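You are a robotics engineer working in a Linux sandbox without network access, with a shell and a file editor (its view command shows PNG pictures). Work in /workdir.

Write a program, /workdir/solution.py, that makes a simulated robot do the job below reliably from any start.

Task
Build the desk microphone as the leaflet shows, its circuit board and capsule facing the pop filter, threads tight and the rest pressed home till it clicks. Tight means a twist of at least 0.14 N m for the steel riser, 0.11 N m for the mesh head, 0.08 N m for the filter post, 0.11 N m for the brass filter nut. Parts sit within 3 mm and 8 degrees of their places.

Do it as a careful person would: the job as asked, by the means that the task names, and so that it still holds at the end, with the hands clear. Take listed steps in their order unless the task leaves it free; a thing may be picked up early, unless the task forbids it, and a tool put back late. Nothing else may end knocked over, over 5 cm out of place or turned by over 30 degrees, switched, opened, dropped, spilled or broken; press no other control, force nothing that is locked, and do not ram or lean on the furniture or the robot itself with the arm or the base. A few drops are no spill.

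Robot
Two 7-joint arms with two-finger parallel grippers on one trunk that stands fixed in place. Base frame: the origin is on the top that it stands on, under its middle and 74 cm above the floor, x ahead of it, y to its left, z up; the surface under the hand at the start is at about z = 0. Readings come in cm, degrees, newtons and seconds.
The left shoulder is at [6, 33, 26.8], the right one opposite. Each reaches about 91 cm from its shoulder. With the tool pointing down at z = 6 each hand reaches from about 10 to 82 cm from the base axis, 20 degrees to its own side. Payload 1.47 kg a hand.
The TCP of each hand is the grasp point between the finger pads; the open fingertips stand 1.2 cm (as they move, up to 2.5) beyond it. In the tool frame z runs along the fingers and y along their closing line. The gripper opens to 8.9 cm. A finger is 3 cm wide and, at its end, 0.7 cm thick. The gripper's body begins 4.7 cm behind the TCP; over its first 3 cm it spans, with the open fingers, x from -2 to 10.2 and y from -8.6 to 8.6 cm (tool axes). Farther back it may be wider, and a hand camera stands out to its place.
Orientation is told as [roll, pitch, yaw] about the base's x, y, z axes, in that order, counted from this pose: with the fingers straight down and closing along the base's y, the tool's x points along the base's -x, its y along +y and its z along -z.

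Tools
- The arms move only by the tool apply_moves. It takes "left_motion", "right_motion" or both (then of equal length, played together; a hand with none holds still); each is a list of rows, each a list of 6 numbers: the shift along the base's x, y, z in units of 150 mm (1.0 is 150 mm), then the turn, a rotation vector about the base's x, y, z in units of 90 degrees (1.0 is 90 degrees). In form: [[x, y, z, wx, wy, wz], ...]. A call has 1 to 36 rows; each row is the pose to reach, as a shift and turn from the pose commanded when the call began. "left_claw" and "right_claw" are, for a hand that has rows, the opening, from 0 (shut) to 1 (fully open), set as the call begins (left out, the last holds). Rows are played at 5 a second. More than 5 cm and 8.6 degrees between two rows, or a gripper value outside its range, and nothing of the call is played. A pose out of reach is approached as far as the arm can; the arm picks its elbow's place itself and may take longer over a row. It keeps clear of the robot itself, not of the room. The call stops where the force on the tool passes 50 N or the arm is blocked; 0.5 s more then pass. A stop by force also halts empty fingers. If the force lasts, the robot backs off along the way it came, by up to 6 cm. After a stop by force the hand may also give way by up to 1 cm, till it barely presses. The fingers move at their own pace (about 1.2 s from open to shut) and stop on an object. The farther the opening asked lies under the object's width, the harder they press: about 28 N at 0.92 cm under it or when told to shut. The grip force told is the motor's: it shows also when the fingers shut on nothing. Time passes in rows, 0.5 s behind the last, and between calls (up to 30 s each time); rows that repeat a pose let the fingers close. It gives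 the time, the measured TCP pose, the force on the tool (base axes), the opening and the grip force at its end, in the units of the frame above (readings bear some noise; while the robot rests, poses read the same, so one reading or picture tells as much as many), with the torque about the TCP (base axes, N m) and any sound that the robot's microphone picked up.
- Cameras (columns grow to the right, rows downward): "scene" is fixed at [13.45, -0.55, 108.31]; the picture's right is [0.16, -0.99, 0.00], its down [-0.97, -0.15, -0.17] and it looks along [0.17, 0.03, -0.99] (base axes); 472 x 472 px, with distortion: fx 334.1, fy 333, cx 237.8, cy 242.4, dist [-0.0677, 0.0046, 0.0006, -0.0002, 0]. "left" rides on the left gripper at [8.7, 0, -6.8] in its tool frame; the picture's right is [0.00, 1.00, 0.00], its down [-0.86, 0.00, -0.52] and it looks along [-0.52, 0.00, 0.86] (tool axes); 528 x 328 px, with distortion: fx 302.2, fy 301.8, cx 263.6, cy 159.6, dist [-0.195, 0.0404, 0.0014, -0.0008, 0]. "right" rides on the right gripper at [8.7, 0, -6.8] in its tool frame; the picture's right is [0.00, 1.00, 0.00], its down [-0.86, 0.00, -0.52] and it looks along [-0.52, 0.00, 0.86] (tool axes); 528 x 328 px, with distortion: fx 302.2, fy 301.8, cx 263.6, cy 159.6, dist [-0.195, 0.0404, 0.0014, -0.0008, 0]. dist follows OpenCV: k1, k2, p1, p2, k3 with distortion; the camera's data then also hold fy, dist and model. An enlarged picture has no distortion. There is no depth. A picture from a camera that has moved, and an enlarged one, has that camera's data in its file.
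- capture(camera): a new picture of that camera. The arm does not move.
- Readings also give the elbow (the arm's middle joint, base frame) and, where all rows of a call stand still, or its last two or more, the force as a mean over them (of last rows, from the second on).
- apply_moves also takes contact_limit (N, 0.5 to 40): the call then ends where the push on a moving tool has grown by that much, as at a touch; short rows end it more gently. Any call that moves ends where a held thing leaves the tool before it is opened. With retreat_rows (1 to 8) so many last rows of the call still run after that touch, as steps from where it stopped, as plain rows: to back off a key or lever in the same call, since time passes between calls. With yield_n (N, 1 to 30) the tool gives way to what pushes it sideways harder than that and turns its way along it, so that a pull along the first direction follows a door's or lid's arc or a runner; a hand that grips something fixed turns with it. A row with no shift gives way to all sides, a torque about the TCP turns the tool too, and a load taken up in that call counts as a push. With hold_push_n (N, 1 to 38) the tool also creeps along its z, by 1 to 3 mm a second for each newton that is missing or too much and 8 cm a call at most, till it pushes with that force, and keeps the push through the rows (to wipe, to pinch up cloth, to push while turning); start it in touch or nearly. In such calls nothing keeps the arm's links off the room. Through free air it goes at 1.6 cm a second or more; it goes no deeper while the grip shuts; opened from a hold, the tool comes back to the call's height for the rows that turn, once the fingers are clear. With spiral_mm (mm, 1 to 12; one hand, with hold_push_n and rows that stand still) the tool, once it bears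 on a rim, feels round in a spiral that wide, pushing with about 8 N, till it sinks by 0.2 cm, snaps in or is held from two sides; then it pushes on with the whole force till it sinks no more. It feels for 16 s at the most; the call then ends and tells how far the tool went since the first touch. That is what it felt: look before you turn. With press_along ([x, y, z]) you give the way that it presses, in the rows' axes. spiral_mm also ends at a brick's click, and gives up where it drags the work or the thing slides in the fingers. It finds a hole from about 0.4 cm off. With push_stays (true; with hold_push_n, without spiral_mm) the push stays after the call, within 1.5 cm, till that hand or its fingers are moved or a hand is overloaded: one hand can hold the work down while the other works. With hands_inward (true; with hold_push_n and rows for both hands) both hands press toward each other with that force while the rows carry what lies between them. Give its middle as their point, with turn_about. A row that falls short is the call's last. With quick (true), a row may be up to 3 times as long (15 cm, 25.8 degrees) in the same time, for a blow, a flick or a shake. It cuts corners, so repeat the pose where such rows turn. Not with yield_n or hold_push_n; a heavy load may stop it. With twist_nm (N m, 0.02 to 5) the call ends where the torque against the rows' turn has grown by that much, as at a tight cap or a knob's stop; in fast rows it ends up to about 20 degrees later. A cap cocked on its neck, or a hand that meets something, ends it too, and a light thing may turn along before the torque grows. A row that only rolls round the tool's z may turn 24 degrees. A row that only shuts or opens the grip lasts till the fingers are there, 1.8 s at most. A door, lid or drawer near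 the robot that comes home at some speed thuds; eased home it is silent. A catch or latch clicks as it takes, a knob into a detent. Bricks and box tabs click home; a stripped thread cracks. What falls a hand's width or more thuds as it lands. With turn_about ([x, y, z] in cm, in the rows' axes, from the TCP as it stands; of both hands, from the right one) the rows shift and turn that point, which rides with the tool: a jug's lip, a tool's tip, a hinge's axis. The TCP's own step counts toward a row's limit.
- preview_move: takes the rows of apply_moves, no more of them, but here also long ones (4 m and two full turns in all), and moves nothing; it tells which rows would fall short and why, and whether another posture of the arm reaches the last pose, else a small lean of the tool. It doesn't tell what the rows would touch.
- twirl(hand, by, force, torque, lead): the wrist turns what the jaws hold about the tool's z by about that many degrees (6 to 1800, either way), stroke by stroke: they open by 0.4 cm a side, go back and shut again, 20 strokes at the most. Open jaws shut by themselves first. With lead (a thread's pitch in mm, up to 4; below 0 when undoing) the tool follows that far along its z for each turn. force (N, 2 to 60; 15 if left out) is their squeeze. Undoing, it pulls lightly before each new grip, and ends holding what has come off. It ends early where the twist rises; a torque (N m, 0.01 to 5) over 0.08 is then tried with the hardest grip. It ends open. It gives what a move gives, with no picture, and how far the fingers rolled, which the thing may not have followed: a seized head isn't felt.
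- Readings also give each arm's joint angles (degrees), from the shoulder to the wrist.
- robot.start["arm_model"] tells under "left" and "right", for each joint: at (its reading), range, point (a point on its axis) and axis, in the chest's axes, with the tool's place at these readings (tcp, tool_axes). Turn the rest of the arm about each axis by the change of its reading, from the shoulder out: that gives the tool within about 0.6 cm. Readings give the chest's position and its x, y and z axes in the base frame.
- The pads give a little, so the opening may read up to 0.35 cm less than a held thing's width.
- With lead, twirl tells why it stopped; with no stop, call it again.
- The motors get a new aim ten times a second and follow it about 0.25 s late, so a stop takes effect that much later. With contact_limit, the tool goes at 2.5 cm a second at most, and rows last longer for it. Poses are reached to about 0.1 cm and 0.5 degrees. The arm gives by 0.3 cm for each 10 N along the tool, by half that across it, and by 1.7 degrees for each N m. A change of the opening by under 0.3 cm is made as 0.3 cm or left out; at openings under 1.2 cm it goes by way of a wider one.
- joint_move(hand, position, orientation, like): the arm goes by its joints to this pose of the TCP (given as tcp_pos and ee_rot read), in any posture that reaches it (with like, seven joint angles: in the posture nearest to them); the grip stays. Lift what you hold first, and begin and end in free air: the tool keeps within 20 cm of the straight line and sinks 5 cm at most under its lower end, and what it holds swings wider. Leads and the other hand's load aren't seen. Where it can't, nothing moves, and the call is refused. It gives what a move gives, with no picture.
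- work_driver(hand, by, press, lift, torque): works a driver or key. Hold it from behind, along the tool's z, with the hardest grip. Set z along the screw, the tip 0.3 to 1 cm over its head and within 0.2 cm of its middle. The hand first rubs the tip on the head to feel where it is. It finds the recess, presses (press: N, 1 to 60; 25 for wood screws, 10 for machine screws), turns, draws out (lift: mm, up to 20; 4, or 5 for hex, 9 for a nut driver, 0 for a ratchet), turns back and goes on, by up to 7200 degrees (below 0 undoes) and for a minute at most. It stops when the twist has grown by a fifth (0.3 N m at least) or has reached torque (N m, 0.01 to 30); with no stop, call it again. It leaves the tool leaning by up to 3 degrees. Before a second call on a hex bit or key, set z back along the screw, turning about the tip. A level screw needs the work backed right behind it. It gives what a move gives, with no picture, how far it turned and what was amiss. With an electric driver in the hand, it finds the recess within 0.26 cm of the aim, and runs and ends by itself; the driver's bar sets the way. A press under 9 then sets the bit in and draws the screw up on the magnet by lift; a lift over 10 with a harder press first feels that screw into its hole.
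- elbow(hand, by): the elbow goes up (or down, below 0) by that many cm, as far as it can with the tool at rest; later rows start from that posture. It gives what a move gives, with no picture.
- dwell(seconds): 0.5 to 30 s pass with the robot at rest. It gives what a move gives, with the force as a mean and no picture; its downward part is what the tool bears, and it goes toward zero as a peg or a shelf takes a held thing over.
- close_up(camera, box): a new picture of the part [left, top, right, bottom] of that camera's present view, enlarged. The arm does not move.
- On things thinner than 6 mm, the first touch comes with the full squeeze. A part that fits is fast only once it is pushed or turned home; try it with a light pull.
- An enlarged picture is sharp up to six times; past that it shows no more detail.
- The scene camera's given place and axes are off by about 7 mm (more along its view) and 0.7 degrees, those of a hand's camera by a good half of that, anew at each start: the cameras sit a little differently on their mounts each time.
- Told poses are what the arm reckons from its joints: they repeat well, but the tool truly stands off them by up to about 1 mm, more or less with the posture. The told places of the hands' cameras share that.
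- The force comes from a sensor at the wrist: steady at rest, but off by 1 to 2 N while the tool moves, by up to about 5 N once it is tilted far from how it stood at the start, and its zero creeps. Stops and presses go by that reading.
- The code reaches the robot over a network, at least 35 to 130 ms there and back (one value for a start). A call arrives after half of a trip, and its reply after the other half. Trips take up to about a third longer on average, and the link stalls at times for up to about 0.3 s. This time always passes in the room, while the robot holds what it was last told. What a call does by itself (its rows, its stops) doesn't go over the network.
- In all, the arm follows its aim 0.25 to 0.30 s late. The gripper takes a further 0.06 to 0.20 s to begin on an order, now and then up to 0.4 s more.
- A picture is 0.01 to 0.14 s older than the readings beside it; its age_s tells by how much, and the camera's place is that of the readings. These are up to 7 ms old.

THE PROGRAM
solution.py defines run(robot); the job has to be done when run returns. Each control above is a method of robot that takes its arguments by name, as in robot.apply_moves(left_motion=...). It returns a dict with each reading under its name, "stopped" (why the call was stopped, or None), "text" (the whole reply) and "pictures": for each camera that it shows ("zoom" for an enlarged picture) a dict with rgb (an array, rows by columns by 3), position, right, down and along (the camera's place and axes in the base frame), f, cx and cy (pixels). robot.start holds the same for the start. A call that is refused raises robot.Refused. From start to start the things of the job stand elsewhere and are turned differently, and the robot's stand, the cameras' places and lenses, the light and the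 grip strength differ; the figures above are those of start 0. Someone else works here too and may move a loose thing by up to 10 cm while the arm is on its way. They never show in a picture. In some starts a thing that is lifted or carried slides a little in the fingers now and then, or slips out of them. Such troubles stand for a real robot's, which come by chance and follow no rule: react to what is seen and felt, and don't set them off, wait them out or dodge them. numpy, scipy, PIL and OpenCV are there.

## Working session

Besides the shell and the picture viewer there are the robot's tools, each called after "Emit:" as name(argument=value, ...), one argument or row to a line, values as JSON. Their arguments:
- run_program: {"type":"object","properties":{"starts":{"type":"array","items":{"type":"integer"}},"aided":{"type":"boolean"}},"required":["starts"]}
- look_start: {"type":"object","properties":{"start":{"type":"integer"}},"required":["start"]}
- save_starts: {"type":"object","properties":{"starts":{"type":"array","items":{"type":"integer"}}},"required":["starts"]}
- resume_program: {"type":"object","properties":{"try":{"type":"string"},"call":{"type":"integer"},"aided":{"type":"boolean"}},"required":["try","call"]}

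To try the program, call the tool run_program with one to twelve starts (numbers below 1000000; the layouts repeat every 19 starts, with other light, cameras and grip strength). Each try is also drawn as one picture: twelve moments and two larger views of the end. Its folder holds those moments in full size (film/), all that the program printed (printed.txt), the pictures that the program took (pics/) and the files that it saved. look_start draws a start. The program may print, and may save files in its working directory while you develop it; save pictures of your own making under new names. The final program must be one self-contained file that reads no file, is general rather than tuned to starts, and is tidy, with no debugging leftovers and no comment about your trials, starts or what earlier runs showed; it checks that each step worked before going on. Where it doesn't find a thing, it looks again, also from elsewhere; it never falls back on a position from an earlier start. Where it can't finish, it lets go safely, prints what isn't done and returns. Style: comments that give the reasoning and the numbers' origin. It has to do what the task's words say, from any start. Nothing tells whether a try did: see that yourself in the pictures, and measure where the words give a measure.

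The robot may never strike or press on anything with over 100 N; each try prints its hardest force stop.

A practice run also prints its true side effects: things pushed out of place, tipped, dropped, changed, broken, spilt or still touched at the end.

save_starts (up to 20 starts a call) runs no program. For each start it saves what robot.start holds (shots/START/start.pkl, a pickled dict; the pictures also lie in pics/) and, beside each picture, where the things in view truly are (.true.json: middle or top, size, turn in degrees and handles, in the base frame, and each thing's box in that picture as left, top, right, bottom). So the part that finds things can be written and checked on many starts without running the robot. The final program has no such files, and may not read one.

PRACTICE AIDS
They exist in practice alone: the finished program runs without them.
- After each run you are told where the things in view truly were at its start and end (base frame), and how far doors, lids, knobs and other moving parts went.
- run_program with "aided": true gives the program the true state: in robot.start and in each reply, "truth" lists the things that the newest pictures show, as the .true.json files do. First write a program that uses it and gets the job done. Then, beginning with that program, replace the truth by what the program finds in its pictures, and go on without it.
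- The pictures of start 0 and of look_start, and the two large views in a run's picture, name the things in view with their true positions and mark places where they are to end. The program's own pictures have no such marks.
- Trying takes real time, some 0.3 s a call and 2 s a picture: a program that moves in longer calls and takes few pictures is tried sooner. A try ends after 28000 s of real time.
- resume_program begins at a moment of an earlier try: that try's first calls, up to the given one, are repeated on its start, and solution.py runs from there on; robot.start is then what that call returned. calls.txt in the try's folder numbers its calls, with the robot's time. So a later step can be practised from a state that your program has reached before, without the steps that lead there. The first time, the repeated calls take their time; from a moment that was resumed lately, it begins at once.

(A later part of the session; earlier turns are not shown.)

```bash
cd /workdir && cat src/j_bench.py src/k_plan.py
```

```text
# ======================================================================================
# The bench: what is known to stand where, and the looking that keeps this true.
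# ======================================================================================
LEAST_MERIT = 0.65      # see recognise: a true reading scores 0.75 or more,
SURE_MERIT = 1.1        # and a false one less than this
LOOK_DOWN = 31.2        # the tool's pitch at which its camera looks straight down

# Camera places and tool yaws for the left hand; the right one mirrors them. The first three
# together show all of the bench; the others show it again with the fingers elsewhere.
LOOKOUTS = [((63, 20, 56), 180), ((42, 48, 56), 180), ((24, 20, 56), 0),
            ((44, 4, 48), 180), ((30, 52, 48), 0), ((56, 42, 48), 180), ((20, 4, 48), 0)]


def thickness(mask):
    """For each pixel of a mask, its distance from the mask's border."""
    return cv2.distanceTransform(mask.astype(np.uint8), cv2.DIST_L2, 5)


def patches_of(mask):
    count, labels = cv2.connectedComponents(mask.astype(np.uint8))
    areas = np.bincount(labels.ravel())
    return (labels == k for k in range(1, count) if areas[k] > 20)


class Bench:
    def __init__(self, robot):
        self.hands = [Hand(robot, side) for side in ('left', 'right')]
        self.foot = Part('foot')
        self.loose = [Part(name) for name in ORDER[1:]]
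        self.seats = {}         # the parts that are built in, with their poses in the foot's axes
        self.clutter = Clutter()

    def standing(self):
        return [part for part in [self.foot] + self.loose if part.T is not None]

    def missing(self):
        return [part for part in [self.foot] + self.loose if part.T is None and part.last_seen is not None]

    def foot_yaw(self):
        return heading(self.foot.T[:3, 0])

    def built_in(self, part, seat):
        self.loose.remove(part)
        self.seats[part] = seat
        self.foot.solids = self.foot.solids + moved(part.solids, seat)

    def things(self, hand, without=()):
        """What this hand has to keep clear of while the other one is parked."""
        places = [(part, part.T) for part in self.standing()]
        places += [(part, self.foot.T @ seat) for part, seat in self.seats.items() if self.foot.T is not None]
        found = [balls(apply(T, part.cloud), 0.15) for part, T in places if part not in without]
        for each in self.hands:
            base = each.chain.shoulder * [1, 1, 0]      # the robot keeps 7 cm from an arm's flange, 6 from its column
            found += [balls([base], 7.0), rod(base, each.chain.shoulder, 6.0)]
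            if each is not hand:
                joints = each.chain.forward(each.rest[1])[0]
                found += [rod(joints[1], joints[3], 8), rod(joints[3], joints[6], 8)]
        return np.vstack(found + [MAST, self.clutter.balls])

    # ---- moves of an empty hand
    def withdraw(self, hand):
        if hand.height < HIGH - 1:
            found = way_up(hand.chain, hand.q, hand.T, hand_shape(hand.opening), self.things(hand))
            hand.follow(found[0] if found else way(hand.T, shifted(hand.T, Z * (HIGH - hand.height))))

    def park(self, hand):
        if not hand.parked:
            self.withdraw(hand)
            hand.jump(*hand.rest)
            hand.parked = True

    def ready(self, hand):
        """Parks the other hand, and lifts this one to where it may swing."""
        for other in self.hands:
            if other is not hand:
                self.park(other)
        self.withdraw(hand)
        if hand.opening < FULL_OPENING - 0.5:
            hand.jaws(FULL_OPENING)     # out of the camera's way

    # ---- looking
    def survey(self):
        """Both cameras are calibrated and look the whole bench over."""
        for hand in self.hands:
            hand.rise(max(0, HIGH + 4 - hand.height))
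        for hand in self.hands:
            calibrated = False
            for lookout in LOOKOUTS[:3]:
                self.go_to_lookout(hand, *lookout)
                calibrated = calibrated or hand.calibrate()
                self.look(hand)

    def search(self):
        """Looks for what is missing, first near where it was last seen, then everywhere and more closely."""
        for eager in (False, True):
            left = [(hand, *lookout) for hand in self.hands for lookout in (LOOKOUTS if eager else LOOKOUTS[:4])]
            while left and self.missing():
                near = self.missing()[0].last_seen
                left.sort(key=lambda item: np.linalg.norm((np.multiply(item[1], [1, item[0].outward, 1]) - near)[:2]))
                hand = left[0][0]
                self.go_to_lookout(*left.pop(0))
                self.look(hand, eager)
        for part in self.missing():
            part.last_seen = None

    def go_to_lookout(self, hand, place, yaw):
        R = tool_axes(yaw, LOOK_DOWN)
        T = pose(np.multiply(place, [1, hand.outward, 1]) - R @ TOLD_MOUNT[:3, 3], R)
        self.ready(hand)
        hand.jump(T, hand.postures(T)[0])

    def look(self, hand, eager=False):
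        """Checks the known parts in a wide picture, and examines whatever else stands on the bench."""
        view = hand.view()
        scale = view.scale(view.at_height(view.centre, 0))
        colours = Colours(view, hand.cast, scale)
        for part in self.standing():
            core = thickness(view.cover(part.solids, part.T)) > 0.45 * scale
            if core.any() and view.shows(view.project(apply(part.T, part.corners))).mean() > 0.7:
                bare = colours.bench[core].mean()       # polished steel may mirror the bench, so look closer
                if bare > 0.15 and not self.confirm(hand, part, [part]) and (bare > 0.6 or part.name in HUES):
                    part.lose()
        examined = np.zeros_like(view.blocked)
        while True:
            known = np.any([view.cover(part.solids, part.T, 0.6 * scale) for part in self.standing()] + [0 * examined], 0)
            blob, parts = self.next_blob(view, colours, scale, known, examined, eager)
            if blob is None:
                break
            rows, columns = np.nonzero(blob)
            low, high = np.array([columns.min(), rows.min()]), np.array([columns.max(), rows.max()])
            outline = [view.at_height(pixel, 0) for pixel in (low, high, (low[0], high[1]), (high[0], low[1]))]
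            spread = np.clip(max(high - low) / scale / 2 - 1.5, 1.0, 4.0)
            found = self.identify(hand, parts, outline, view.at_height((low + high) / 2, 0), spread)
            taken = view.cover(found.solids, found.T, 1.2 * scale) if found else blob
            examined |= taken if (taken & blob & ~examined).any() else blob
        # Small patches amid the bench are parts and their shadows; they hide no clutter.
        free = colours.bench | known
        for patch in patches_of(~free & ~view.blocked):
            if patch.sum() < 60 * scale ** 2 and not (patch[[0, -1]].any() or patch[:, [0, -1]].any()):
                free |= patch
        self.clutter.carve(view, thickness(free | view.blocked) > 0.4 * scale)

    def next_blob(self, view, colours, scale, known, examined, eager):
        """The unexplained patch that is most likely a part, and the parts that it could be."""
        unknown = ~(colours.bench | view.blocked | known)
        core = thickness(unknown) > 3.6 * scale        # only the foot is thicker than 7 cm
        best = 0.25 if eager else 0.75, None, None
        if self.foot.T is None:
            for patch in patches_of(core & ~examined):
                if 12 < patch.sum() / scale ** 2 < 120 and self.in_reach(view, patch):
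                    return thickness(~patch) < 3.6 * scale, [self.foot]
        whole = thickness(np.pad(~view.blocked, 1))[1:-1, 1:-1] > 2
        for patch in patches_of(unknown & ~examined & (thickness(~core) > 4.2 * scale)):
            if 1.2 < patch.sum() / scale ** 2 < 110 and (colours.evidence[patch] > 0.9).sum() > 0.3 * scale ** 2 \
                    and (eager or whole[patch].all()) and self.in_reach(view, patch):
                around = thickness(~patch)
                alone = (colours.bench | known)[(around > 0.3 * scale) & (around < 1.0 * scale)].mean()
                best = max(best, (alone, patch, self.loose), key=lambda item: item[0])
        return best[1:] if self.loose else (None, None)

    def in_reach(self, view, patch):
        p = view.at_height(np.argwhere(patch).mean(0)[::-1], 0)
        return 0 < p[0] < 76 and abs(p[1]) < 72 and all(np.linalg.norm((p - hand.chain.shoulder)[:2]) > 7 for hand in self.hands)

    def identify(self, hand, parts, outline, at, spread, expected=None):
        """Which of the parts stands within this outline, going by an enlarged picture; its pose is noted."""
        view = hand.view(outline, 1.8)
        for other in self.standing():
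            if other is not expected:
                view.blocked |= view.cover(other.solids, other.T, 0.15 * view.scale(at))
        for merit, part, T in recognise(parts, view, hand.cast, at, spread, expected):
            if merit > LEAST_MERIT and (part.T is None or part is expected or merit > min(part.merit - 0.1, SURE_MERIT)):
                part.T, part.merit = T, merit
                return part
        return None

    def confirm(self, hand, part, rivals):
        """Measures a known part anew. Returns whether it is still there, and isn't one of its rivals after all."""
        eye, centre = hand.T @ hand.mount[:, 3], part.centre()
        at = centre + (centre - eye[:3]) * centre[2] / (eye[2] - centre[2])     # the bench right behind it
        return self.identify(hand, rivals, apply(part.T, part.corners), at, 1.2, part) is part

    def check(self, hand):
        """Looks whether everything still stands as it did when the move under way was planned."""
        before = [(part, part.centre()) for part in self.standing()]
        self.look(hand)
        for part, centre in before:
            if part.T is None or np.linalg.norm(part.centre() - centre) > 1.2:
                raise Moved(f'the {part.name} has been moved')


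# ======================================================================================
# The leaflet's steps, and how each part is held and carried.
# ======================================================================================
# Heights are those of the part's underside over the bench, and were felt with the part in the hand.
#   home: built in;  sits: gone in, before it is pressed or screwed;  rim: the top of what it goes onto;
#   sight: from here the camera sees that top under the part;
#   width: of the part between the jaws;  tips: the fingertips' height over its underside.
# A part that snaps is held just over a shoulder: the fingers slide at about the force that it takes.
Step = namedtuple('Step', 'xy home sits rim sight width tips')
MAIN = (0, 0)
STEPS = {
    'riser': Step(MAIN, 1.6, 2.15, 2.7, 5.3, 2.2, 1.5),
    'mount': Step(MAIN, 5.62, 5.75, 6.6, 10.8, 4.6, 1.6),
    'frame': Step(MAIN, 7.27, 7.38, 8.11, 13.6, 3.2, 2.7),
    'board': Step(MAIN, 9.77, 9.77, 13.87, 16.9, 1.6, 0.2),
    'sleeve': Step(MAIN, 9.27, 9.27, 13.87, 18.9, 4.04, 2.5),
    'deck': Step(MAIN, 13.87, 14.0, 14.27, 19.3, 3.28, 0.85),
    'capsule': Step(MAIN, 15.87, 16.0, 16.67, 19.7, 0.9, 1.2),
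    'ring': Step(MAIN, 14.57, 14.57, 19.7, 21.2, 4.16, 0.12),
    'head': Step(MAIN, 15.17, 15.5, 19.7, 22.2, 4.0, 2.5),
    'post': Step(POST_XY, 1.6, 1.95, 2.4, 6.8, 1.35, 9.9),
    'filter': Step(POST_XY, 13.75, 13.75, 16.0, 21.5, 0.56, 3.9),
    'nut': Step(POST_XY, 14.9, 15.4, 16.0, 18.7, 2.0, 0.55),
}
SNAPS = ('mount', 'frame', 'deck', 'capsule')       # the other plain parts have no catch, and lie home by their weight

# turn: degrees till it seats;  stroke: the longest one;  rate: N m for each degree from there on (all felt by hand);
# tight: the task's twist;  goal: the twist aimed at. The post gets as much as the nut, which would else turn it on.
Thread = namedtuple('Thread', 'turn stroke rate tight goal')
THREADS = {'riser': Thread(1060, 150, 0.07, 0.14, 0.18), 'head': Thread(1060, 150, 0.09, 0.11, 0.15),
           'post': Thread(1060, 150, 0.008, 0.08, 0.15), 'nut': Thread(2160, 60, 0.004, 0.11, 0.15)}

# Where a part that is out of upright is taken to be turned: a stretch of even width near its balance point.
WAISTS = {'riser': (0, 0, 2.6), 'mount': (0, 0, 0.9), 'frame': (0, 0, 1.25), 'board': (0, 0, 0.45),
          'sleeve': (0, 0, 2.5), 'deck': (0, 0, 1.2), 'capsule': (0, 0, 2.45), 'ring': (0, 0, 0.3),
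          'head': (0, 0, 3.0), 'post': (0, 0, 5.0), 'filter': (0, -5.62, 4.38), 'nut': (0, 0, 0.9)}
STEEPEST = 66           # degrees of the tool's pitch on the bench; at 68 its cable guard touches
LEAST_SLACK = 0.8       # cm by which the jaws are at least wider than a part as they pass it

# A way to take a part: the tool's pose, the opening on the part, the part's axes when it is put down again.
Grip = namedtuple('Grip', 'T width R merit')


def hold_of(name):
    """The tool's pose in a part's axes when it is held from above to be built in. The jaws lie on the
    frame's rails, and on the faces of the board, the capsule and the filter (there near its balance point)."""
    step = STEPS[name]
    return pose([0, -4.83 * (name == 'filter'), step.tips + tip_reach(step.width)],
                tool_axes(-90 * (name in ('board', 'capsule', 'filter'))))


def building_grips(part):
    return [Grip(part.T @ spin @ hold_of(part.name), STEPS[part.name].width, part.T[:3, :3], 0) for spin in part.spins()]


def side_grip(part, point, R, turn=0):
    """The grip with the tool's axes R on this point of a part that is then pitched by turn; None if there is
    none. The point comes as far inside the pads as it can with the fingertips off the bench both times."""
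    pitch = rot(R[:, 1], turn)
    after = part.resting(pitch @ part.T[:3, :3], np.zeros(3))
    aside, deep = (a.ravel() for a in np.mgrid[-1.3:1.31:0.1, 0.1:1.55:0.05])
    merit = np.minimum(np.minimum(deep, 1.55 - np.abs(aside)), 1.0) + 0.02 * (deep - np.abs(aside))
    for axes, height in ((R, point[2]), (pitch @ R, apply(after @ inv(part.T), point)[2])):
        merit[height - axes[2, 0] * aside + axes[2, 2] * deep - 1.55 * abs(axes[2, 0]) < 0.1] = 0
    best = merit.argmax()
    local = (apply(part.T, part.points) - point) @ R + [aside[best], 0, -deep[best]]
    across = local[(np.abs(local[:, 0]) < 1.55) & (local[:, 2] < 0) & (local[:, 2] > -4), 1]
    if merit[best] < 0.1 or len(across) == 0 or np.ptp(across) > FULL_OPENING - LEAST_SLACK - 0.2:
        return None
    width = np.ptp(across)
    T = pose(point + R @ [-aside[best], across.min() + width / 2, deep[best] - tip_reach(width)], R)
    if gap(T, hand_shape(width + LEAST_SLACK), balls(apply(part.T, part.cloud), 0)) < 0.1:
        return None
    return Grip(T, width, after[:3, :3], 3 * merit[best])


def turning_grips(part):
    """The hand leans toward the part's top as it takes it, and the other way as it puts it down upright.
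    A part that is upside down gets as far as lying, and is then taken again."""
    tilt, grips = part.tilt(), []
    point = apply(part.T, WAISTS[part.name])
    point[2] += 0.25 * (point[2] < 0.8)         # the rim of a flat disc is held in its upper half
    tops = range(0, 360, 30) if tilt > 175 else [heading(part.T[:3, 2])]
    if part.name in EITHER_END:
        tops = [tops[0], tops[0] + 180]
    for top in tops:
        for lean in {min(max(round(tilt) - pitch, 0), 35) for pitch in (45, 60, STEEPEST)}:
            turn = min(tilt, lean + STEEPEST)
            grip = side_grip(part, point, tool_axes(top + 180, -lean), turn)
            if grip:
                grips.append(grip._replace(merit=grip.merit - 0.05 * (tilt - turn) - 0.01 * (turn - lean)))
    return grips


def shifting_grips(part):
    """Any way to take a part just to put it down elsewhere: also by its ends, or with the hand leaning."""
    if part.tilt() < 5:
        step = STEPS[part.name]
        holds = [part.T @ spin @ hold_of(part.name) for spin in part.spins()]
        places = [(T[:3, 3] * [1, 1, 0] + Z * min(step.tips + 0.9, part.height - 0.2), yaw_of(T) + half)
                  for T in holds for half in (0, 180)[:1 + (part.name == 'filter')]]
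    else:
        waist, top = apply(part.T, WAISTS[part.name]), heading(part.T[:3, 2])
        places = [(waist, top), (waist, top + 180), (part.centre(), top + 90), (part.centre(), top - 90)]
    grips = [(side_grip(part, point, tool_axes(yaw, pitch)), abs(pitch) / 20 + (k > 1 and part.tilt() > 5))
             for k, (point, yaw) in enumerate(places) for pitch in (0, -20, 20, -35, 40)]
    return [grip._replace(merit=-cost) for grip, cost in grips if grip]


def next_grips(part):
    return building_grips(part) if part.tilt() < 5 else turning_grips(part)


def seat_goals(bench, hand, load):
    """The ways to build the held part in, best first. Each is a list of the tool's poses: for sighting
    the target, at home, and along the stroke of a thread."""
    part, step = load.part, STEPS[load.part.name]
    beneath = [built for built in bench.seats if STEPS[built.name].xy == step.xy and built.name != 'filter']
    things = bench.things(hand, [part, bench.foot] + beneath)
    shape = hand_shape(step.width + 1.0)
    # The filter is squared later on, so it may go on askew where the wrist is at its limit.
    spins = [pose(R=rot(Z, angle)) for angle in (0, 12, -12)] if part.name == 'filter' else part.spins()
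    homes = [bench.foot.T @ pose([*step.xy, step.home]) @ spin @ inv(load.G) for spin in spins]
    sights = [shifted(T, Z * (step.sight - step.home)) for T in homes]
    rooms = np.array([gap(T, shape, things) for T in homes])
    longest = THREADS[part.name].stroke // SPIN if part.name in THREADS else 0
    options = []
    for k in np.flatnonzero(rooms > 0.1):
        if is_clear(way(sights[k], homes[k]), shape, things, 0.0):
            for steps in {longest, longest * 2 // 3, longest // 2, longest // 3}:
                stroke = np.arange(k, k - steps - 1, -1) % len(homes)       # clockwise, seen from above
                if rooms[stroke].min() > 0.1:
                    merit = min(rooms[stroke].min(), 2.5) + 0.3 * steps - 3 * (part.name == 'filter' and k > 0)
                    options.append((merit, [sights[k]] + [homes[i] for i in stroke]))
    return [poses for _, poses in sorted(options, key=lambda option: -option[0])]


def bench_goals(bench, hand, load):
    """The ways to put the held part down, on free spots from which it can be taken further."""
    part, things = load.part, bench.things(hand, [load.part])
    low = things[things[:, 2] < 25]
    spots = np.mgrid[20:57:3.0, -45:46:3.0, 0:1].reshape(3, -1).T
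    free = ((cdist(spots[:, :2], low[:, :2]) - low[:, 3]).min(1) - part.size / 2).clip(max=7)
    # An arm works best 28 to 48 cm from its shoulder; that holds for this one, and for the one nearer the foot.
    builder = min(bench.hands, key=lambda each: each.strain(bench.foot.T[:3, 3]))
    cost = (hand.strain(spots) + builder.strain(spots) - free + 0.05 * np.linalg.norm(spots - part.centre(), axis=1)
            + 0.3 * (22 - np.linalg.norm(spots - bench.foot.centre(), axis=1)).clip(min=0))
    shape, tried = hand_shape(load.width + 1.6), []
    for k in np.argsort(cost):
        if free[k] < 1.5 or len(tried) >= 12 or any(np.linalg.norm(spots[k] - spot) < 6 for spot in tried):
            continue
        tried.append(spots[k])
        trial = copy.copy(part)
        rests = [part.resting(rot(Z, yaw) @ load.R, spots[k]) for yaw in range(0, 360, 20)]
        # A hand that leans far keeps clear of its joints' limits when it points across the arm.
        outward = heading(spots[k] - hand.chain.shoulder)
        for trial.T in sorted(rests, key=lambda S: abs(abs(wrap(yaw_of(S @ inv(load.G)) - outward)) - 80)):
            T = trial.T @ inv(load.G)
            if gap(T, shape, things) > 1.0 and hand.postures(T) and any(
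                    gap(then.T, hand_shape(then.width + 1.6), things) > 1.0 and builder.postures(then.T)
                    for then in next_grips(trial)):
                yield [shifted(T, 2.5 * Z), T]


def carry_ways(bench, hand, q, start, load, goals, effort):
    """Clear ways from start to the goals, each with its goal. The hand is upright while it travels. Low ways
    come first, since they are safe for a part that slips; ways that bend forward get round the robot."""
    things = bench.things(hand, [load.part])
    shape, shoulder = hand_shape(load.width, load), hand.chain.shoulder
    lifted = shifted(start, 2 * Z)
    for goal in goals:
        end = goal[0]
        yaw = wrap(yaw_of(end) - yaw_of(start))
        swing = wrap(heading(end[:3, 3] - shoulder) - heading(start[:3, 3] - shoulder))
        for long_way in (False, True):
            wrist = q[6] + hand.outward * (yaw - 360 * np.sign(yaw) * long_way - swing - np.array([0, SPIN * (len(goal) - 2)]))
            if np.abs(wrist).max() > 180:
                continue
            leaning = int(max(angle_between(T[:3, 2], -Z) for T in (start, end)) > 10)
            for out in (0, 10):
                for lift in (4, 8, 13, 19, 26, 33)[leaning:]:
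                    A = shifted(start, Z * lift + X * out * (start[0, 3] < 32))
                    B = shifted(end, Z * max(2, A[2, 3] - end[2, 3]) + X * out * (end[0, 3] < 32))
                    poses = (through(lifted, A, upright(A)) + way(upright(A), upright(B), long_way=long_way)
                             + through(upright(B), B, shifted(end, 2 * Z), end))
                    if is_clear([lifted] + poses, shape, things):
                        if traced(hand.chain, q, poses + goal[1:], things) is not None:
                            yield way(start, lifted, 1.0) + poses, goal
                        break
            effort -= 1
        if effort <= 0:
            return


# back: from the grip to where the hand last looks;  descent: from a high pose, taken in the posture q, down to there
Plan = namedtuple('Plan', 'part grips hand grip opening back descent q onward')


def approaches(part, grip):
    """The part is looked at once more from 7 cm back: with the tool upright, or else leaning as it will grip."""
    top = apply(part.T, part.corners)[:, 2].max()
    back = Z * max(7, top + 4.5 - grip.T[2, 3])
    yield back, upright(shifted(grip.T, back))
    if angle_between(grip.T[:3, 2], -Z) > 10:
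        for back in (grip.T[:3, 2] * back[2] / grip.T[2, 2], back):
            yield back, shifted(grip.T, back)


def plan_taking(bench, part, grips, goals):
    """The hand and the grip with which a part can be taken and brought to one of the goals; None if none can."""
    options, candidates = [], grips(part)
    for hand in bench.hands:
        things = bench.things(hand, [part])
        strain = hand.strain(part.centre()) + hand.strain(bench.foot.T[:3, 3])
        for grip in candidates:
            room = gap(grip.T, hand_shape(grip.width + LEAST_SLACK), things)
            if room > 0.15 and not any(hand is other and alike(grip.T, T, 1, 25) for other, T in part.shunned):
                for q in hand.postures(grip.T):
                    merit = min(room, 2.5) + grip.merit - 0.3 * strain - 0.004 * abs(q[6]) - 0.05 * max(0, 25 - hand.chain.margin(q))
                    options.append((merit, hand, things, grip, room, q))
    failures = dict.fromkeys(bench.hands, 0)
    for _, hand, things, grip, room, q in sorted(options, key=lambda option: -option[0]):
        opening = min(grip.width + np.clip(2 * room, LEAST_SLACK, 1.8), FULL_OPENING)
        shape, load = hand_shape(opening), Load(part, inv(grip.T) @ part.T, grip.width, grip.R)
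        for back, eye in approaches(part, grip) if failures[hand] < 4 else ():
            rise = through(grip.T, shifted(grip.T, back), eye)
            q_eye = traced(hand.chain, q, rise, things) if is_clear([grip.T] + rise, shape, things, 0.0) else None
            higher = q_eye is not None and way_up(hand.chain, q_eye, eye, shape, things)
            if higher:
                for poses, goal in carry_ways(bench, hand, q, grip.T, load, goals(bench, hand, load), 8):
                    return Plan(part, grips, hand, grip, opening, back, ([eye] + higher[0])[::-1], higher[1],
                                rise[::-1] + [grip.T] + poses + goal[1:])
                failures[hand] += 1
                break
    return None
```

```bash
cd /workdir && cat src/l_work.py src/n_run.py
```

```text
# ======================================================================================
# Taking, carrying and putting down.
# ======================================================================================
def take(bench, plan):
    try:
        grasp(bench, plan)
    except Setback as setback:
        if not isinstance(setback, Moved):
            plan.part.shunned.append((plan.hand, plan.grip.T))      # the next attempt takes another grip
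        raise


def grasp(bench, plan):
    """Goes down to the part, looking at it from high and from close by, and shuts the jaws on it."""
    part, hand = plan.part, plan.hand
    bench.ready(hand)
    hand.jump(plan.descent[0], plan.q)
    if not hand.can_follow(plan.descent[1:] + plan.onward):
        raise Setback(f"the {hand.side} arm can't take the {part.name} that way")
    bench.check(hand)
    hand.follow(plan.descent[1:] + plan.descent[-1:], plan.opening)
    bench.check(hand)
    if not bench.confirm(hand, part, bench.loose):
        part.lose()
        raise Moved(f"the {part.name} isn't where it was")
    grip = min(plan.grips(part), key=lambda grip: sum(apart(grip.T, plan.grip.T) / np.array([1, 10])), default=None)
    if grip is None or not alike(grip.T, plan.grip.T, 1.5, 15) or abs(grip.width - plan.grip.width) > 0.4:
        raise Moved(f'the {part.name} lies otherwise than it seemed')
    over = shifted(grip.T, plan.back)
    if not is_clear([over] + way(over, grip.T), hand_shape(hand.opening), bench.things(hand, [part]), -0.15):
        raise Setback(f'the {part.name} is too close to something')
    hand.follow(through(hand.T, over))
    if hand.go(grip.T, step=0.5, contact_limit=5) and not alike(hand.T, grip.T, 0.3, 3):
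        hand.go(over)
        raise Setback(f'the hand met something on its way to the {part.name}')
    G = inv(hand.T) @ part.T
    G[1, 3] = (inv(grip.T) @ part.T)[1, 3]      # the jaws centre it
    hand.jaws(0)
    if not -0.45 < hand.opening - grip.width < 0.25:    # the pads give a little
        hand.jaws(plan.opening)
        hand.go(over)
        raise Setback(f'the jaws missed the {part.name}')
    hand.load, part.shunned = Load(part, G, hand.opening, grip.R), []


def carry(bench, hand, goals):
    """Brings the held part to the first of the goals that it can, and returns that goal."""
    for poses, goal in carry_ways(bench, hand, hand.q, hand.T, hand.load, goals(bench, hand, hand.load), 40):
        if hand.can_follow(poses + goal[1:]):
            hand.follow(poses + poses[-1:])
            return goal
    raise Setback(f'there is no way to carry the {hand.load.part.name}')


def let_go(hand, load, slack):
    """Opens the jaws and lifts them off the part."""
    hand.load = None
    top = apply(hand.T @ load.G, load.part.corners)[:, 2].max() + 0.5       # the fingers may have slid down it
    hand.jaws(load.width + slack)
    hand.rise(top + 1 - headroom(hand.T, hand_shape(hand.opening)), step=1.0)


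def put_down(bench, hand):
    """Lowers the held part onto a free spot till the bench is felt."""
    goal = carry(bench, hand, bench_goals)[-1]
    zero = hand.force
    for _ in range(3):      # the sensor's noise may end the way down early
        if not hand.go(shifted(goal, -0.8 * Z), step=0.12, contact_limit=2.5) or (hand.force - zero)[2] > 1.5:
            break
    hand.ease(zero)
    hand.load.part.T, hand.load.part.merit = goal @ hand.load.G, 0.0
    let_go(hand, hand.load, 1.6)


# ======================================================================================
# The job.
# ======================================================================================
class GiveUp(Exception):
    pass


def hindrances(bench, part):
    """The part itself, and then the parts near it or near its seat, the nearest first."""
    places = np.array([part.centre(), apply(bench.foot.T, [*STEPS[part.name].xy, 0])])
    spans = {other: cdist([other.centre()], places).min() - other.height for other in bench.loose if other.T is not None}
    return sorted((other for other in spans if spans[other] < 18), key=lambda other: (other is not part, spans[other]))


def advance(bench, part, cleared):
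    """Does the next thing that the part needs: it is built in, or turned upright, or room is made for that."""
    ready = part.tilt() < 5
    plan = plan_taking(bench, part, next_grips, seat_goals if ready else bench_goals)
    if plan:
        take(bench, plan)
        return (build_in if ready else put_down)(bench, plan.hand)
    for other in hindrances(bench, part):
        plan = other not in cleared and plan_taking(bench, other, shifting_grips, bench_goals)
        if plan:
            take(bench, plan)
            cleared.add(other)
            return put_down(bench, plan.hand)
    raise GiveUp(f'there is no way to take the {part.name}')


def work_on(bench, part):
    cleared = set()
    for _ in range(14):
        try:
            for hand in bench.hands:
                if hand.load:
                    put_down(bench, hand)
            bench.search()
            if part.T is None or bench.foot.T is None:
                raise GiveUp(f"the {(part if part.T is None else bench.foot).name} can't be found")
            advance(bench, part, cleared)
        except Setback as setback:
            print(f'Setback: {setback}.')
        if part in bench.seats:
            return
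    raise GiveUp(f'the {part.name} could not be built in')


def run(robot):
    bench = Bench(robot)
    try:
        bench.survey()
        for part in list(bench.loose):
            work_on(bench, part)
    except GiveUp as reason:
        print(f'Not done: {reason}.')
    for hand in bench.hands:
        bench.park(hand)
```

```bash
cd /workdir && cat src/m_build.py; cat spy.py
```

```text
# ======================================================================================
# Building a part in.
# ======================================================================================
def measure_foot(bench, hand):
    """Measures the foot anew by its outline: it may have been moved, or have turned with a thread."""
    view, foot = hand.view(), bench.foot
    if hand.load:
        view.blocked |= view.cover(hand.load.part.solids, hand.T @ hand.load.G, 6)
    sight = edges_of(foot.solids, view)
    T = settle(sight, foot.T, (X, Y), 1.5, Z, 6)
    T, support = fit_edges([sight], T, freedom([0.5 * X, 0.5 * Y], [3 * Z]))
    if support < 0.25:
        foot.lose()
        raise Moved("the foot isn't where it was")
    foot.T = T
    return support


def measure_held(hand):
    """Measures how the part sits in the fingers. They fix it along y, but it can slide and swivel between them."""
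    part, G = hand.load[:2]
    view = hand.view(apply(hand.T @ G, part.corners), 1.3)
    view.blocked[:] = False
    sight = edges_of(part.solids, view, placed(finger_solids(hand.opening)[::4], hand.T))
    x, y, z = hand.T[:3, :3].T
    fits = []
    for slid in (0, 0.35, 0.7, 1.1):
        T = settle(sight, shifted(hand.T @ G, slid * z), (x, 0.3 * y), 0.8, y, 10)
        T, support = fit_edges([sight], T, freedom([0.3 * x, 0.1 * y, (0.2 if slid else 0.05) * z], [3 * y]))
        fits.append((support - 0.05 * bool(slid), T))
    support, T = max(fits, key=lambda fit: fit[0])
    hand.load = hand.load._replace(G=inv(hand.T) @ T)
    return support


def measure_target(bench, hand, step):
    """Measures the top of what the part goes onto, and returns the foot's pose that goes with it."""
    foot, part = bench.foot, hand.load.part
    target = [solid for solid in foot.solids[1:] if np.linalg.norm(solid.place[:2, 3] - step.xy) < 1
              and apply(solid.place, solid.corners())[:, 2].max() > step.rim - 5.6]
    others = placed([solid for solid in foot.solids if solid not in target], foot.T)
    corners = np.vstack([apply(foot.T @ solid.place, solid.corners()) for solid in target])
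    view = hand.view(corners[corners[:, 2] > step.rim - 5.6], 1.0)
    view.blocked |= view.cover(part.solids, hand.T @ hand.load.G, 4)
    sight = edges_of(target, view, others)
    T = settle(sight, foot.T, (X, Y), 0.6)
    return fit_edges([sight], T, freedom([0.3 * X, 0.3 * Y], [2 * Z] * (part.name == 'board')))


def aim(bench, hand, step, goal):
    """Brings the held part right over its seat."""
    spin = inv(bench.foot.T @ pose([*step.xy, step.home])) @ goal[1] @ hand.load.G
    measure_foot(bench, hand)
    measure_held(hand)
    T, support = measure_target(bench, hand, step)
    over = T @ pose([*step.xy, step.rim + 0.8]) @ spin
    over[:3, :3] = align(over[:3, 2], Z) @ over[:3, :3]
    hand.follow(way(hand.T, over @ inv(hand.load.G), 1.0) + [over @ inv(hand.load.G)])


def insert(hand, step, zero):
    """Lowers the part till it sits, and tells whether it does. Where it stops short, it is pushed
    lightly, and then felt round with."""
    def short():
        return (hand.T @ hand.load.G)[2, 3] - step.sits

    for _ in range(6):
        if not hand.rise(-short() - 0.6, step=0.15, contact_limit=3):
            return False        # there is nothing under it
        before = short()
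        hand.push(5)
        if short() < 0.25:
            hand.ease(zero, (1, 1, 0))
            return short() > -0.5
        if short() > before - 0.2:
            hand.push(8, spiral_mm=3)
        hand.ease(zero)
    return False


def press(hand, zero):
    """Presses the part till it clicks, which takes about 20 N. The arm's give turns up to half of a push
    sideways, and that would cock the part; so each small step down also gives way to the force from the side."""
    for _ in range(30):
        push = hand.force - zero
        if 'snap' in hand.sounds or push[2] > 36:
            break
        hand.nudge(push * GIVE * [1, 1, 0] - 0.15 * Z)
    hand.ease(zero)
    return 'snap' in hand.sounds


class Wrench:
    """The hand at work on a thread: it turns the part through a window of yaws, lets go, and turns back."""

    def __init__(self, hand, load, window):
        self.hand, self.window, self.width = hand, window, load.width
        self.step, self.thread = STEPS[load.part.name], THREADS[load.part.name]
        self.axis, self.first = (hand.T @ load.G)[:3, 3], yaw_of(hand.T)
        self.total, self.slack, self.holding = 0.0, 0.0, True

    def used(self):
        """How far through the window the hand has come."""
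        return wrap(self.first - yaw_of(self.hand.T) - self.window / 2) + self.window / 2

    def roll(self, by, pace, **options):
        """Turns clockwise, by pace degrees a row. Returns whether a limit among the options ended that."""
        start, count = self.hand.T, int(np.ceil(abs(by) / pace))
        poses = [turned(start, rot(Z, -by * (k + 1) / count), self.axis) for k in range(count)]
        return self.hand.follow(poses + poses[-1:], **options)

    def release(self):
        if self.holding:
            self.total, self.holding = self.total + self.used(), False
            self.hand.jaws(self.width + 1.0)

    def regrip(self):
        """Takes hold anew at the window's beginning."""
        hand, step = self.hand, self.step
        self.release()
        height = step.sits - (step.sits - step.home) * min(1.0, self.total / self.thread.turn)
        start = pose([*self.axis[:2], height + step.tips + tip_reach(self.width)], tool_axes(self.first))
        swing = 22 if angle_between(hand.T[:3, 2], -Z) < 3 else 8      # only a row that just rolls may be that long
        hand.follow(way(hand.T, start, swing=swing) + [start] * 3)
        force, self.slack = hand.force, hand.torque[2]
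        hand.jaws(0)
        self.holding = True
        if abs(hand.opening - self.width) > 0.4:
            raise Setback('the part that is to be screwed on is no longer between the jaws')
        self.axis[:2] += ((hand.force - force) * GIVE)[:2]      # the jaws have found the true axis

    def run_down(self):
        """Turns till the thread seats, and tells whether it does. The last strokes are slow, as a stop comes late."""
        while self.total < 1.6 * self.thread.turn:
            fast = 0 < self.total < 0.8 * self.thread.turn - self.window
            if self.roll(self.window - self.used(), 20 if fast else 8, hold_push_n=3, twist_nm=0.15 if fast else 0.05) \
                    and self.draw_up(0.05) > 0.035:
                return True
            self.regrip()
        return False

    def draw_up(self, goal):
        """Turns in small steps till the thread bears this twist, and returns the most that it bore.
        The twist is read at rest, since a turning thread gives short peaks that are far higher."""
        self.regrip()
        rate, most, left = self.thread.rate, 0.0, 45 + goal / self.thread.rate
        while left > 0:
            twist = self.slack - self.hand.torque[2]
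            most = max(most, twist)
            if twist > goal - 0.005:
                break
            by = np.clip((goal + 0.01 - twist) / rate, 0.5, 8) if twist > 0.015 else min(self.thread.goal / rate, 8)
            if self.used() + by > self.window + 2:
                self.regrip()
            self.hand.nudge(yaw=-by)
            left -= by
        return most


def filter_error(bench, hand):
    """By how many degrees the filter is turned from its place, going by a picture from above it."""
    measure_foot(bench, hand)
    part = next(part for part in bench.seats if part.name == 'filter')
    T = bench.foot.T @ bench.seats[part]
    view = hand.view(apply(T, part.corners), 1.0)
    sight = edges_of(part.solids, view)
    T, support = fit_edges([sight], settle(sight, T, (X, Y), 1.0, Z, 15), freedom([0.3 * X, 0.3 * Y], [3 * Z], turn=0.5))
    return wrap(heading(T[:3, 0]) - bench.foot_yaw())


def square_filter(bench, hand, yaw):
    """The nut drags the filter round as it comes down. Shutting the jaws on the disc turns it back."""
    yaw = bench.foot_yaw() + 90 + 180 * round((yaw - bench.foot_yaw() - 90) / 180)
    over_nut = shifted(hand.T, 7 * Z)
    hand.go(over_nut, step=1.0)
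    hand.jaws(7.2)
    hand.follow(through(over_nut, pose(over_nut[:3, 3], tool_axes(yaw))))
    filter_error(bench, hand)
    T = pose(apply(bench.foot.T @ pose([*POST_XY, 0]), [0, -5.0, 20.7]), tool_axes(bench.foot_yaw() + 90 + 180 * round((yaw - bench.foot_yaw() - 90) / 180)))
    over = shifted(T, Z * (over_nut[2, 3] - T[2, 3]))
    hand.follow(through(hand.T, over))
    hand.go(T, step=0.5, contact_limit=4)
    hand.jaws(0)
    hand.rest_a_moment()
    hand.jaws(5.0)
    hand.follow(through(hand.T, over))
    filter_error(bench, hand)
    hand.jaws(3.0)
    hand.follow(through(hand.T, over_nut))


def build_in(bench, hand):
    part, step = hand.load.part, STEPS[hand.load.part.name]
    goal = carry(bench, hand, seat_goals)
    aim(bench, hand, step, goal)
    hand.rest_a_moment()
    over, zero, hand.sounds = hand.T, hand.force, ''
    if not insert(hand, step, zero):
        hand.follow(way(hand.T, over, 0.5) + through(over, goal[0]))
        raise Setback(f"the {part.name} doesn't go in")
    load, hand.load = hand.load, None
    if part.name in SNAPS:
        print(part.name, 'snap', press(hand, zero))
    hand.ease(zero)
    bench.built_in(part, pose([*step.xy, step.home]))
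    if part.name in THREADS:
        wrench = Wrench(hand, load, SPIN * (len(goal) - 2))
        seated = wrench.run_down()
        if part.name == 'nut':
            wrench.release()
            square_filter(bench, hand, wrench.first - wrench.window / 2)
        twist = wrench.draw_up(wrench.thread.goal)
        wrench.release()
        print(part.name, seated, 'turned', round(wrench.total), 'twist', round(twist, 3))
        hand.rise(part.height - step.tips + 1, step=1.0)
        if part.name == 'nut':
            hand.rise(4.5)
            hand.jaws(7.2)
            filter_error(bench, hand)
    else:
        let_go(hand, load, 1.0)




# ---------------- development only ----------------
import pickle, sys, time, traceback, os, builtins
np.set_printoptions(precision=2, suppress=True, linewidth=200)
class S: truth = {}; n = 0; t = 0; views = []; bench = None; stack = []; seen = {}
def log(*a):
    with open('log.txt', 'a') as f: builtins.print(f'[{S.n} {S.t:.0f}s]', *a, file=f)
def detail(*a):
    with open('detail.txt', 'a') as f: builtins.print(f'[{S.n} {S.t:.0f}s]', *a, file=f)
def print(*a):
    log('##', *a); detail('##', *a)
def _name(t):
    return t['name'].split()[-1]
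class Spy:
    def __init__(self, robot):
        self.r, self.start, self.Refused = robot, robot.start, robot.Refused
    def __getattr__(self, name):
        f = getattr(self.r, name)
        def g(**k):
            S.n += 1
            try: r = f(**k)
            except self.Refused as e:
                detail(name, 'REFUSED', e); raise
            S.t = r.get('time_s', S.t)
            if r.get('truth'):
                S.truth = {_name(t): t for t in r['truth']}
                for n, t in S.truth.items():
                    old = S.seen.get(n); S.seen[n] = t
                    busy = S.bench and (n == getattr(S, 'part', None) and any(x in S.stack for x in ('build_in', 'put_down')))
                    if old and 'centre' in t and not busy and np.linalg.norm(np.subtract(t['centre'], old['centre'])) > 0.35:
                        log('   MOVES', n, old['centre'], '->', t['centre'], 'tilt', t.get('tilt'), '/'.join(S.stack))
            if name in ('apply_moves', 'joint_move', 'dwell'):
                side = k.get('hand') or ('left' if 'left_motion' in k else 'right' if 'right_motion' in k else S.side); S.side = side
                opts = {a: (round(b, 2) if isinstance(b, float) else b) for a, b in k.items() if not a.endswith('motion') and a not in ('position', 'orientation', 'like', 'hand')}
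                t = S.truth.get(getattr(S, 'part', None), {})
                heard = [l for l in r['text'].split('\n') if l.startswith('heard')]
                detail(S.stack[-1:] and S.stack[-1], name[0], side[0], len(k.get(side + '_motion', [])), opts, np.array(r[side + '_tcp_pos']), np.array(r[side + '_ee_rot']).round(1),
                       'F', np.array(r[side + '_contact_force']).round(1), 'tz', r[side + '_torque'][2], 'w', r[side + '_width'], '|', t.get('centre'), t.get('yaw'), t.get('tilt'), (r['stopped'] or '')[:70], *heard)
                if heard and 'snap' not in heard[0]: log('   HEARD', *heard, '/'.join(S.stack))
                if r['stopped'] and not ({'contact_limit', 'twist_nm', 'spiral_mm'} & set(k)): log('   STOP', r['stopped'][:120], '/'.join(S.stack))
            if name == 'preview_move' and 'fall short' in r['text']: detail('preview', r['text'][-200:])
            return r
        return g
def err(part, T, R=None):
    t = S.truth.get(part.name)
    if t is None or T is None: return 'no truth'
    d = part.centre(T) - t['centre']
    if R is not None: d = d @ R
    s = f"{d} tilt {angle_between(T[:3, 2], Z):.1f}/{t.get('tilt', 0)}"
    if part.name in ROLLS and t.get('tilt', 0) < 20: s += f" yaw {wrap(heading(T[:3, 0]) - t['yaw'], PERIOD.get(part.name, 360)):.1f}"
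    return s
def spy_on(owner, name, before=None, after=None):
    f = globals()[name] if owner is None else getattr(owner, name)
    def g(*a, **k):
        S.stack.append(name)
        try:
            pre = before(*a) if before else None
            r = f(*a, **k)
            if after: after(r, pre, *a)
            return r
        finally: S.stack.pop()
    if owner is None: globals()[name] = g
    else: setattr(owner, name, g)
_view = Hand.view
def view(self, points=None, margin=1.0):
    v = _view(self, points, margin); b = S.bench
    S.views.append(dict(n=S.n, tag='/'.join(S.stack), side=self.side, jpg=cv2.imencode('.png', v.rgb)[1], f=v.focal, c=v.centre, dist=v.dist, T=self.T, mount=self.mount, cast=self.cast, opening=self.opening, q=self.q,
                        truth=S.truth, part=getattr(S, 'part', None), load=self.load and (self.load.part.name, *self.load[1:]), poses={p.name: p.T for p in [b.foot] + b.loose}, seats={p.name: s for p, s in b.seats.items()}))
    return v
Hand.view = view
def _take(bench, plan):
    S.part = plan.part.name
    log('TAKE', plan.part.name, plan.hand.side, plan.grips.__name__, 'at', plan.grip.T[:3, 3].round(1), 'yaw %.0f lean %.0f' % (yaw_of(plan.grip.T), angle_between(plan.grip.T[:3, 2], -Z)), 'w %.2f/%.2f' % (plan.grip.width, plan.opening))
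spy_on(None, 'take', _take, lambda r, pre, b, p: log('   taken w', p.hand.opening, err(p.part, p.hand.T @ p.hand.load.G, p.hand.T[:3, :3])))
spy_on(Bench, 'confirm', None, lambda r, pre, b, h, p, riv: log('   confirm', p.name, r, len(riv), '%.2f' % p.merit, err(p, p.T, h.T[:3, :3])))
spy_on(Bench, 'identify', None, lambda r, pre, b, h, parts, o, at, *a: None if len(a) > 1 else log('   identify', at.round(0)[:2], r and f'{r.name} {r.merit:.2f} {err(r, r.T)}'))
spy_on(Hand, 'calibrate', None, lambda r, pre, h: log('   calibrate', h.side, r, (inv(TOLD_MOUNT) @ h.mount)[:3, 3], rotvec(inv(TOLD_MOUNT) @ h.mount), h.cast))
spy_on(None, 'measure_foot', None, lambda r, pre, b, h: log('   foot %.2f' % r, err(b.foot, b.foot.T, h.T[:3, :3])))
spy_on(None, 'measure_held', lambda h: err(h.load.part, h.T @ h.load.G, h.T[:3, :3]), lambda r, pre, h: log('   held %.2f' % r, pre, '->', err(h.load.part, h.T @ h.load.G, h.T[:3, :3])))
def _target(r, pre, b, h, step):
    t = S.truth.get('foot')
    if t: log('   target %.2f' % r[1], (apply(r[0], [*step.xy, 0]) - (np.multiply(t['centre'], [1, 1, 0]) + rot(Z, t['yaw']) @ [step.xy[0] - 1.9, step.xy[1] - 1.0, 0])) @ h.T[:3, :3])
spy_on(None, 'measure_target', None, _target)
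spy_on(None, 'insert', lambda h, s, z: S.n, lambda r, pre, h, s, z: log('   inserted', r, 'in', S.n - pre, 'calls; z %.2f' % ((h.T @ h.load.G)[2, 3] - s.sits), err(h.load.part, h.T @ h.load.G, h.T[:3, :3])))
def _built(r, pre, b, h):
    t = S.truth.get(S.part, {}); p = [p for p in b.seats if p.name == S.part][0]
    log('   BUILT', S.part, err(p, b.foot.T @ b.seats[p]))
spy_on(None, 'build_in', None, _built)
spy_on(None, 'put_down', None, lambda r, pre, b, h: log('   put down', [err(p, p.T) + str(p.centre().round(0)) for p in b.loose if p.name == S.part]))
for _n in ('carry', 'aim', 'press', 'let_go', 'square_filter'): spy_on(None, _n)
for _n in ('look', 'search', 'withdraw', 'park'): spy_on(Bench, _n)
for _n in ('run_down', 'draw_up', 'regrip'): spy_on(Wrench, _n)
def _fe(r, pre, b, h):
    t, f = S.truth.get('filter'), S.truth.get('foot')
    log('   filter_error %.1f' % r, t and f and (wrap(t['yaw'] - f['yaw']), t['tilt']))
spy_on(None, 'filter_error', None, _fe)
def _survey(r, pre, b): np.save('clutter.npy', b.clutter.filled)
spy_on(Bench, 'survey', None, _survey)
def final():
    f = S.seen.get('foot'); out = []
    if not f: return
    R = rot(Z, f['yaw']); o = np.multiply(f['centre'], [1, 1, 0]) - R @ [1.9, 1.0, 0]
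    for name, step in STEPS.items():
        t = S.seen.get(name)
        if t is None: out.append(name + ':unseen'); continue
        d = (np.array(t['centre']) - o) @ R - Part(name).middle - [*step.xy, step.home]
        out.append(f"{name} {d.round(1)} t{t['tilt']}" + (f" y{wrap(t['yaw'] - f['yaw'], PERIOD.get(name, 360)):.0f}" if name in ROLLS else ''))
    log('FINAL', '; '.join(out))
_init = Bench.__init__
def init(self, robot):
    _init(self, robot); S.bench = self
Bench.__init__ = init
_run = run
def run(robot):
    t0 = time.time()
    try: _run(Spy(robot))
    except Exception: log('CRASH', traceback.format_exc()[-1500:])
    try: final()
    except Exception: log(traceback.format_exc()[-500:])
    pickle.dump(S.views, open('views.pkl', 'wb'))
    log('END real %.0f s cpu %.0f s' % (time.time() - t0, time.process_time()), len(S.views), 'views')
```

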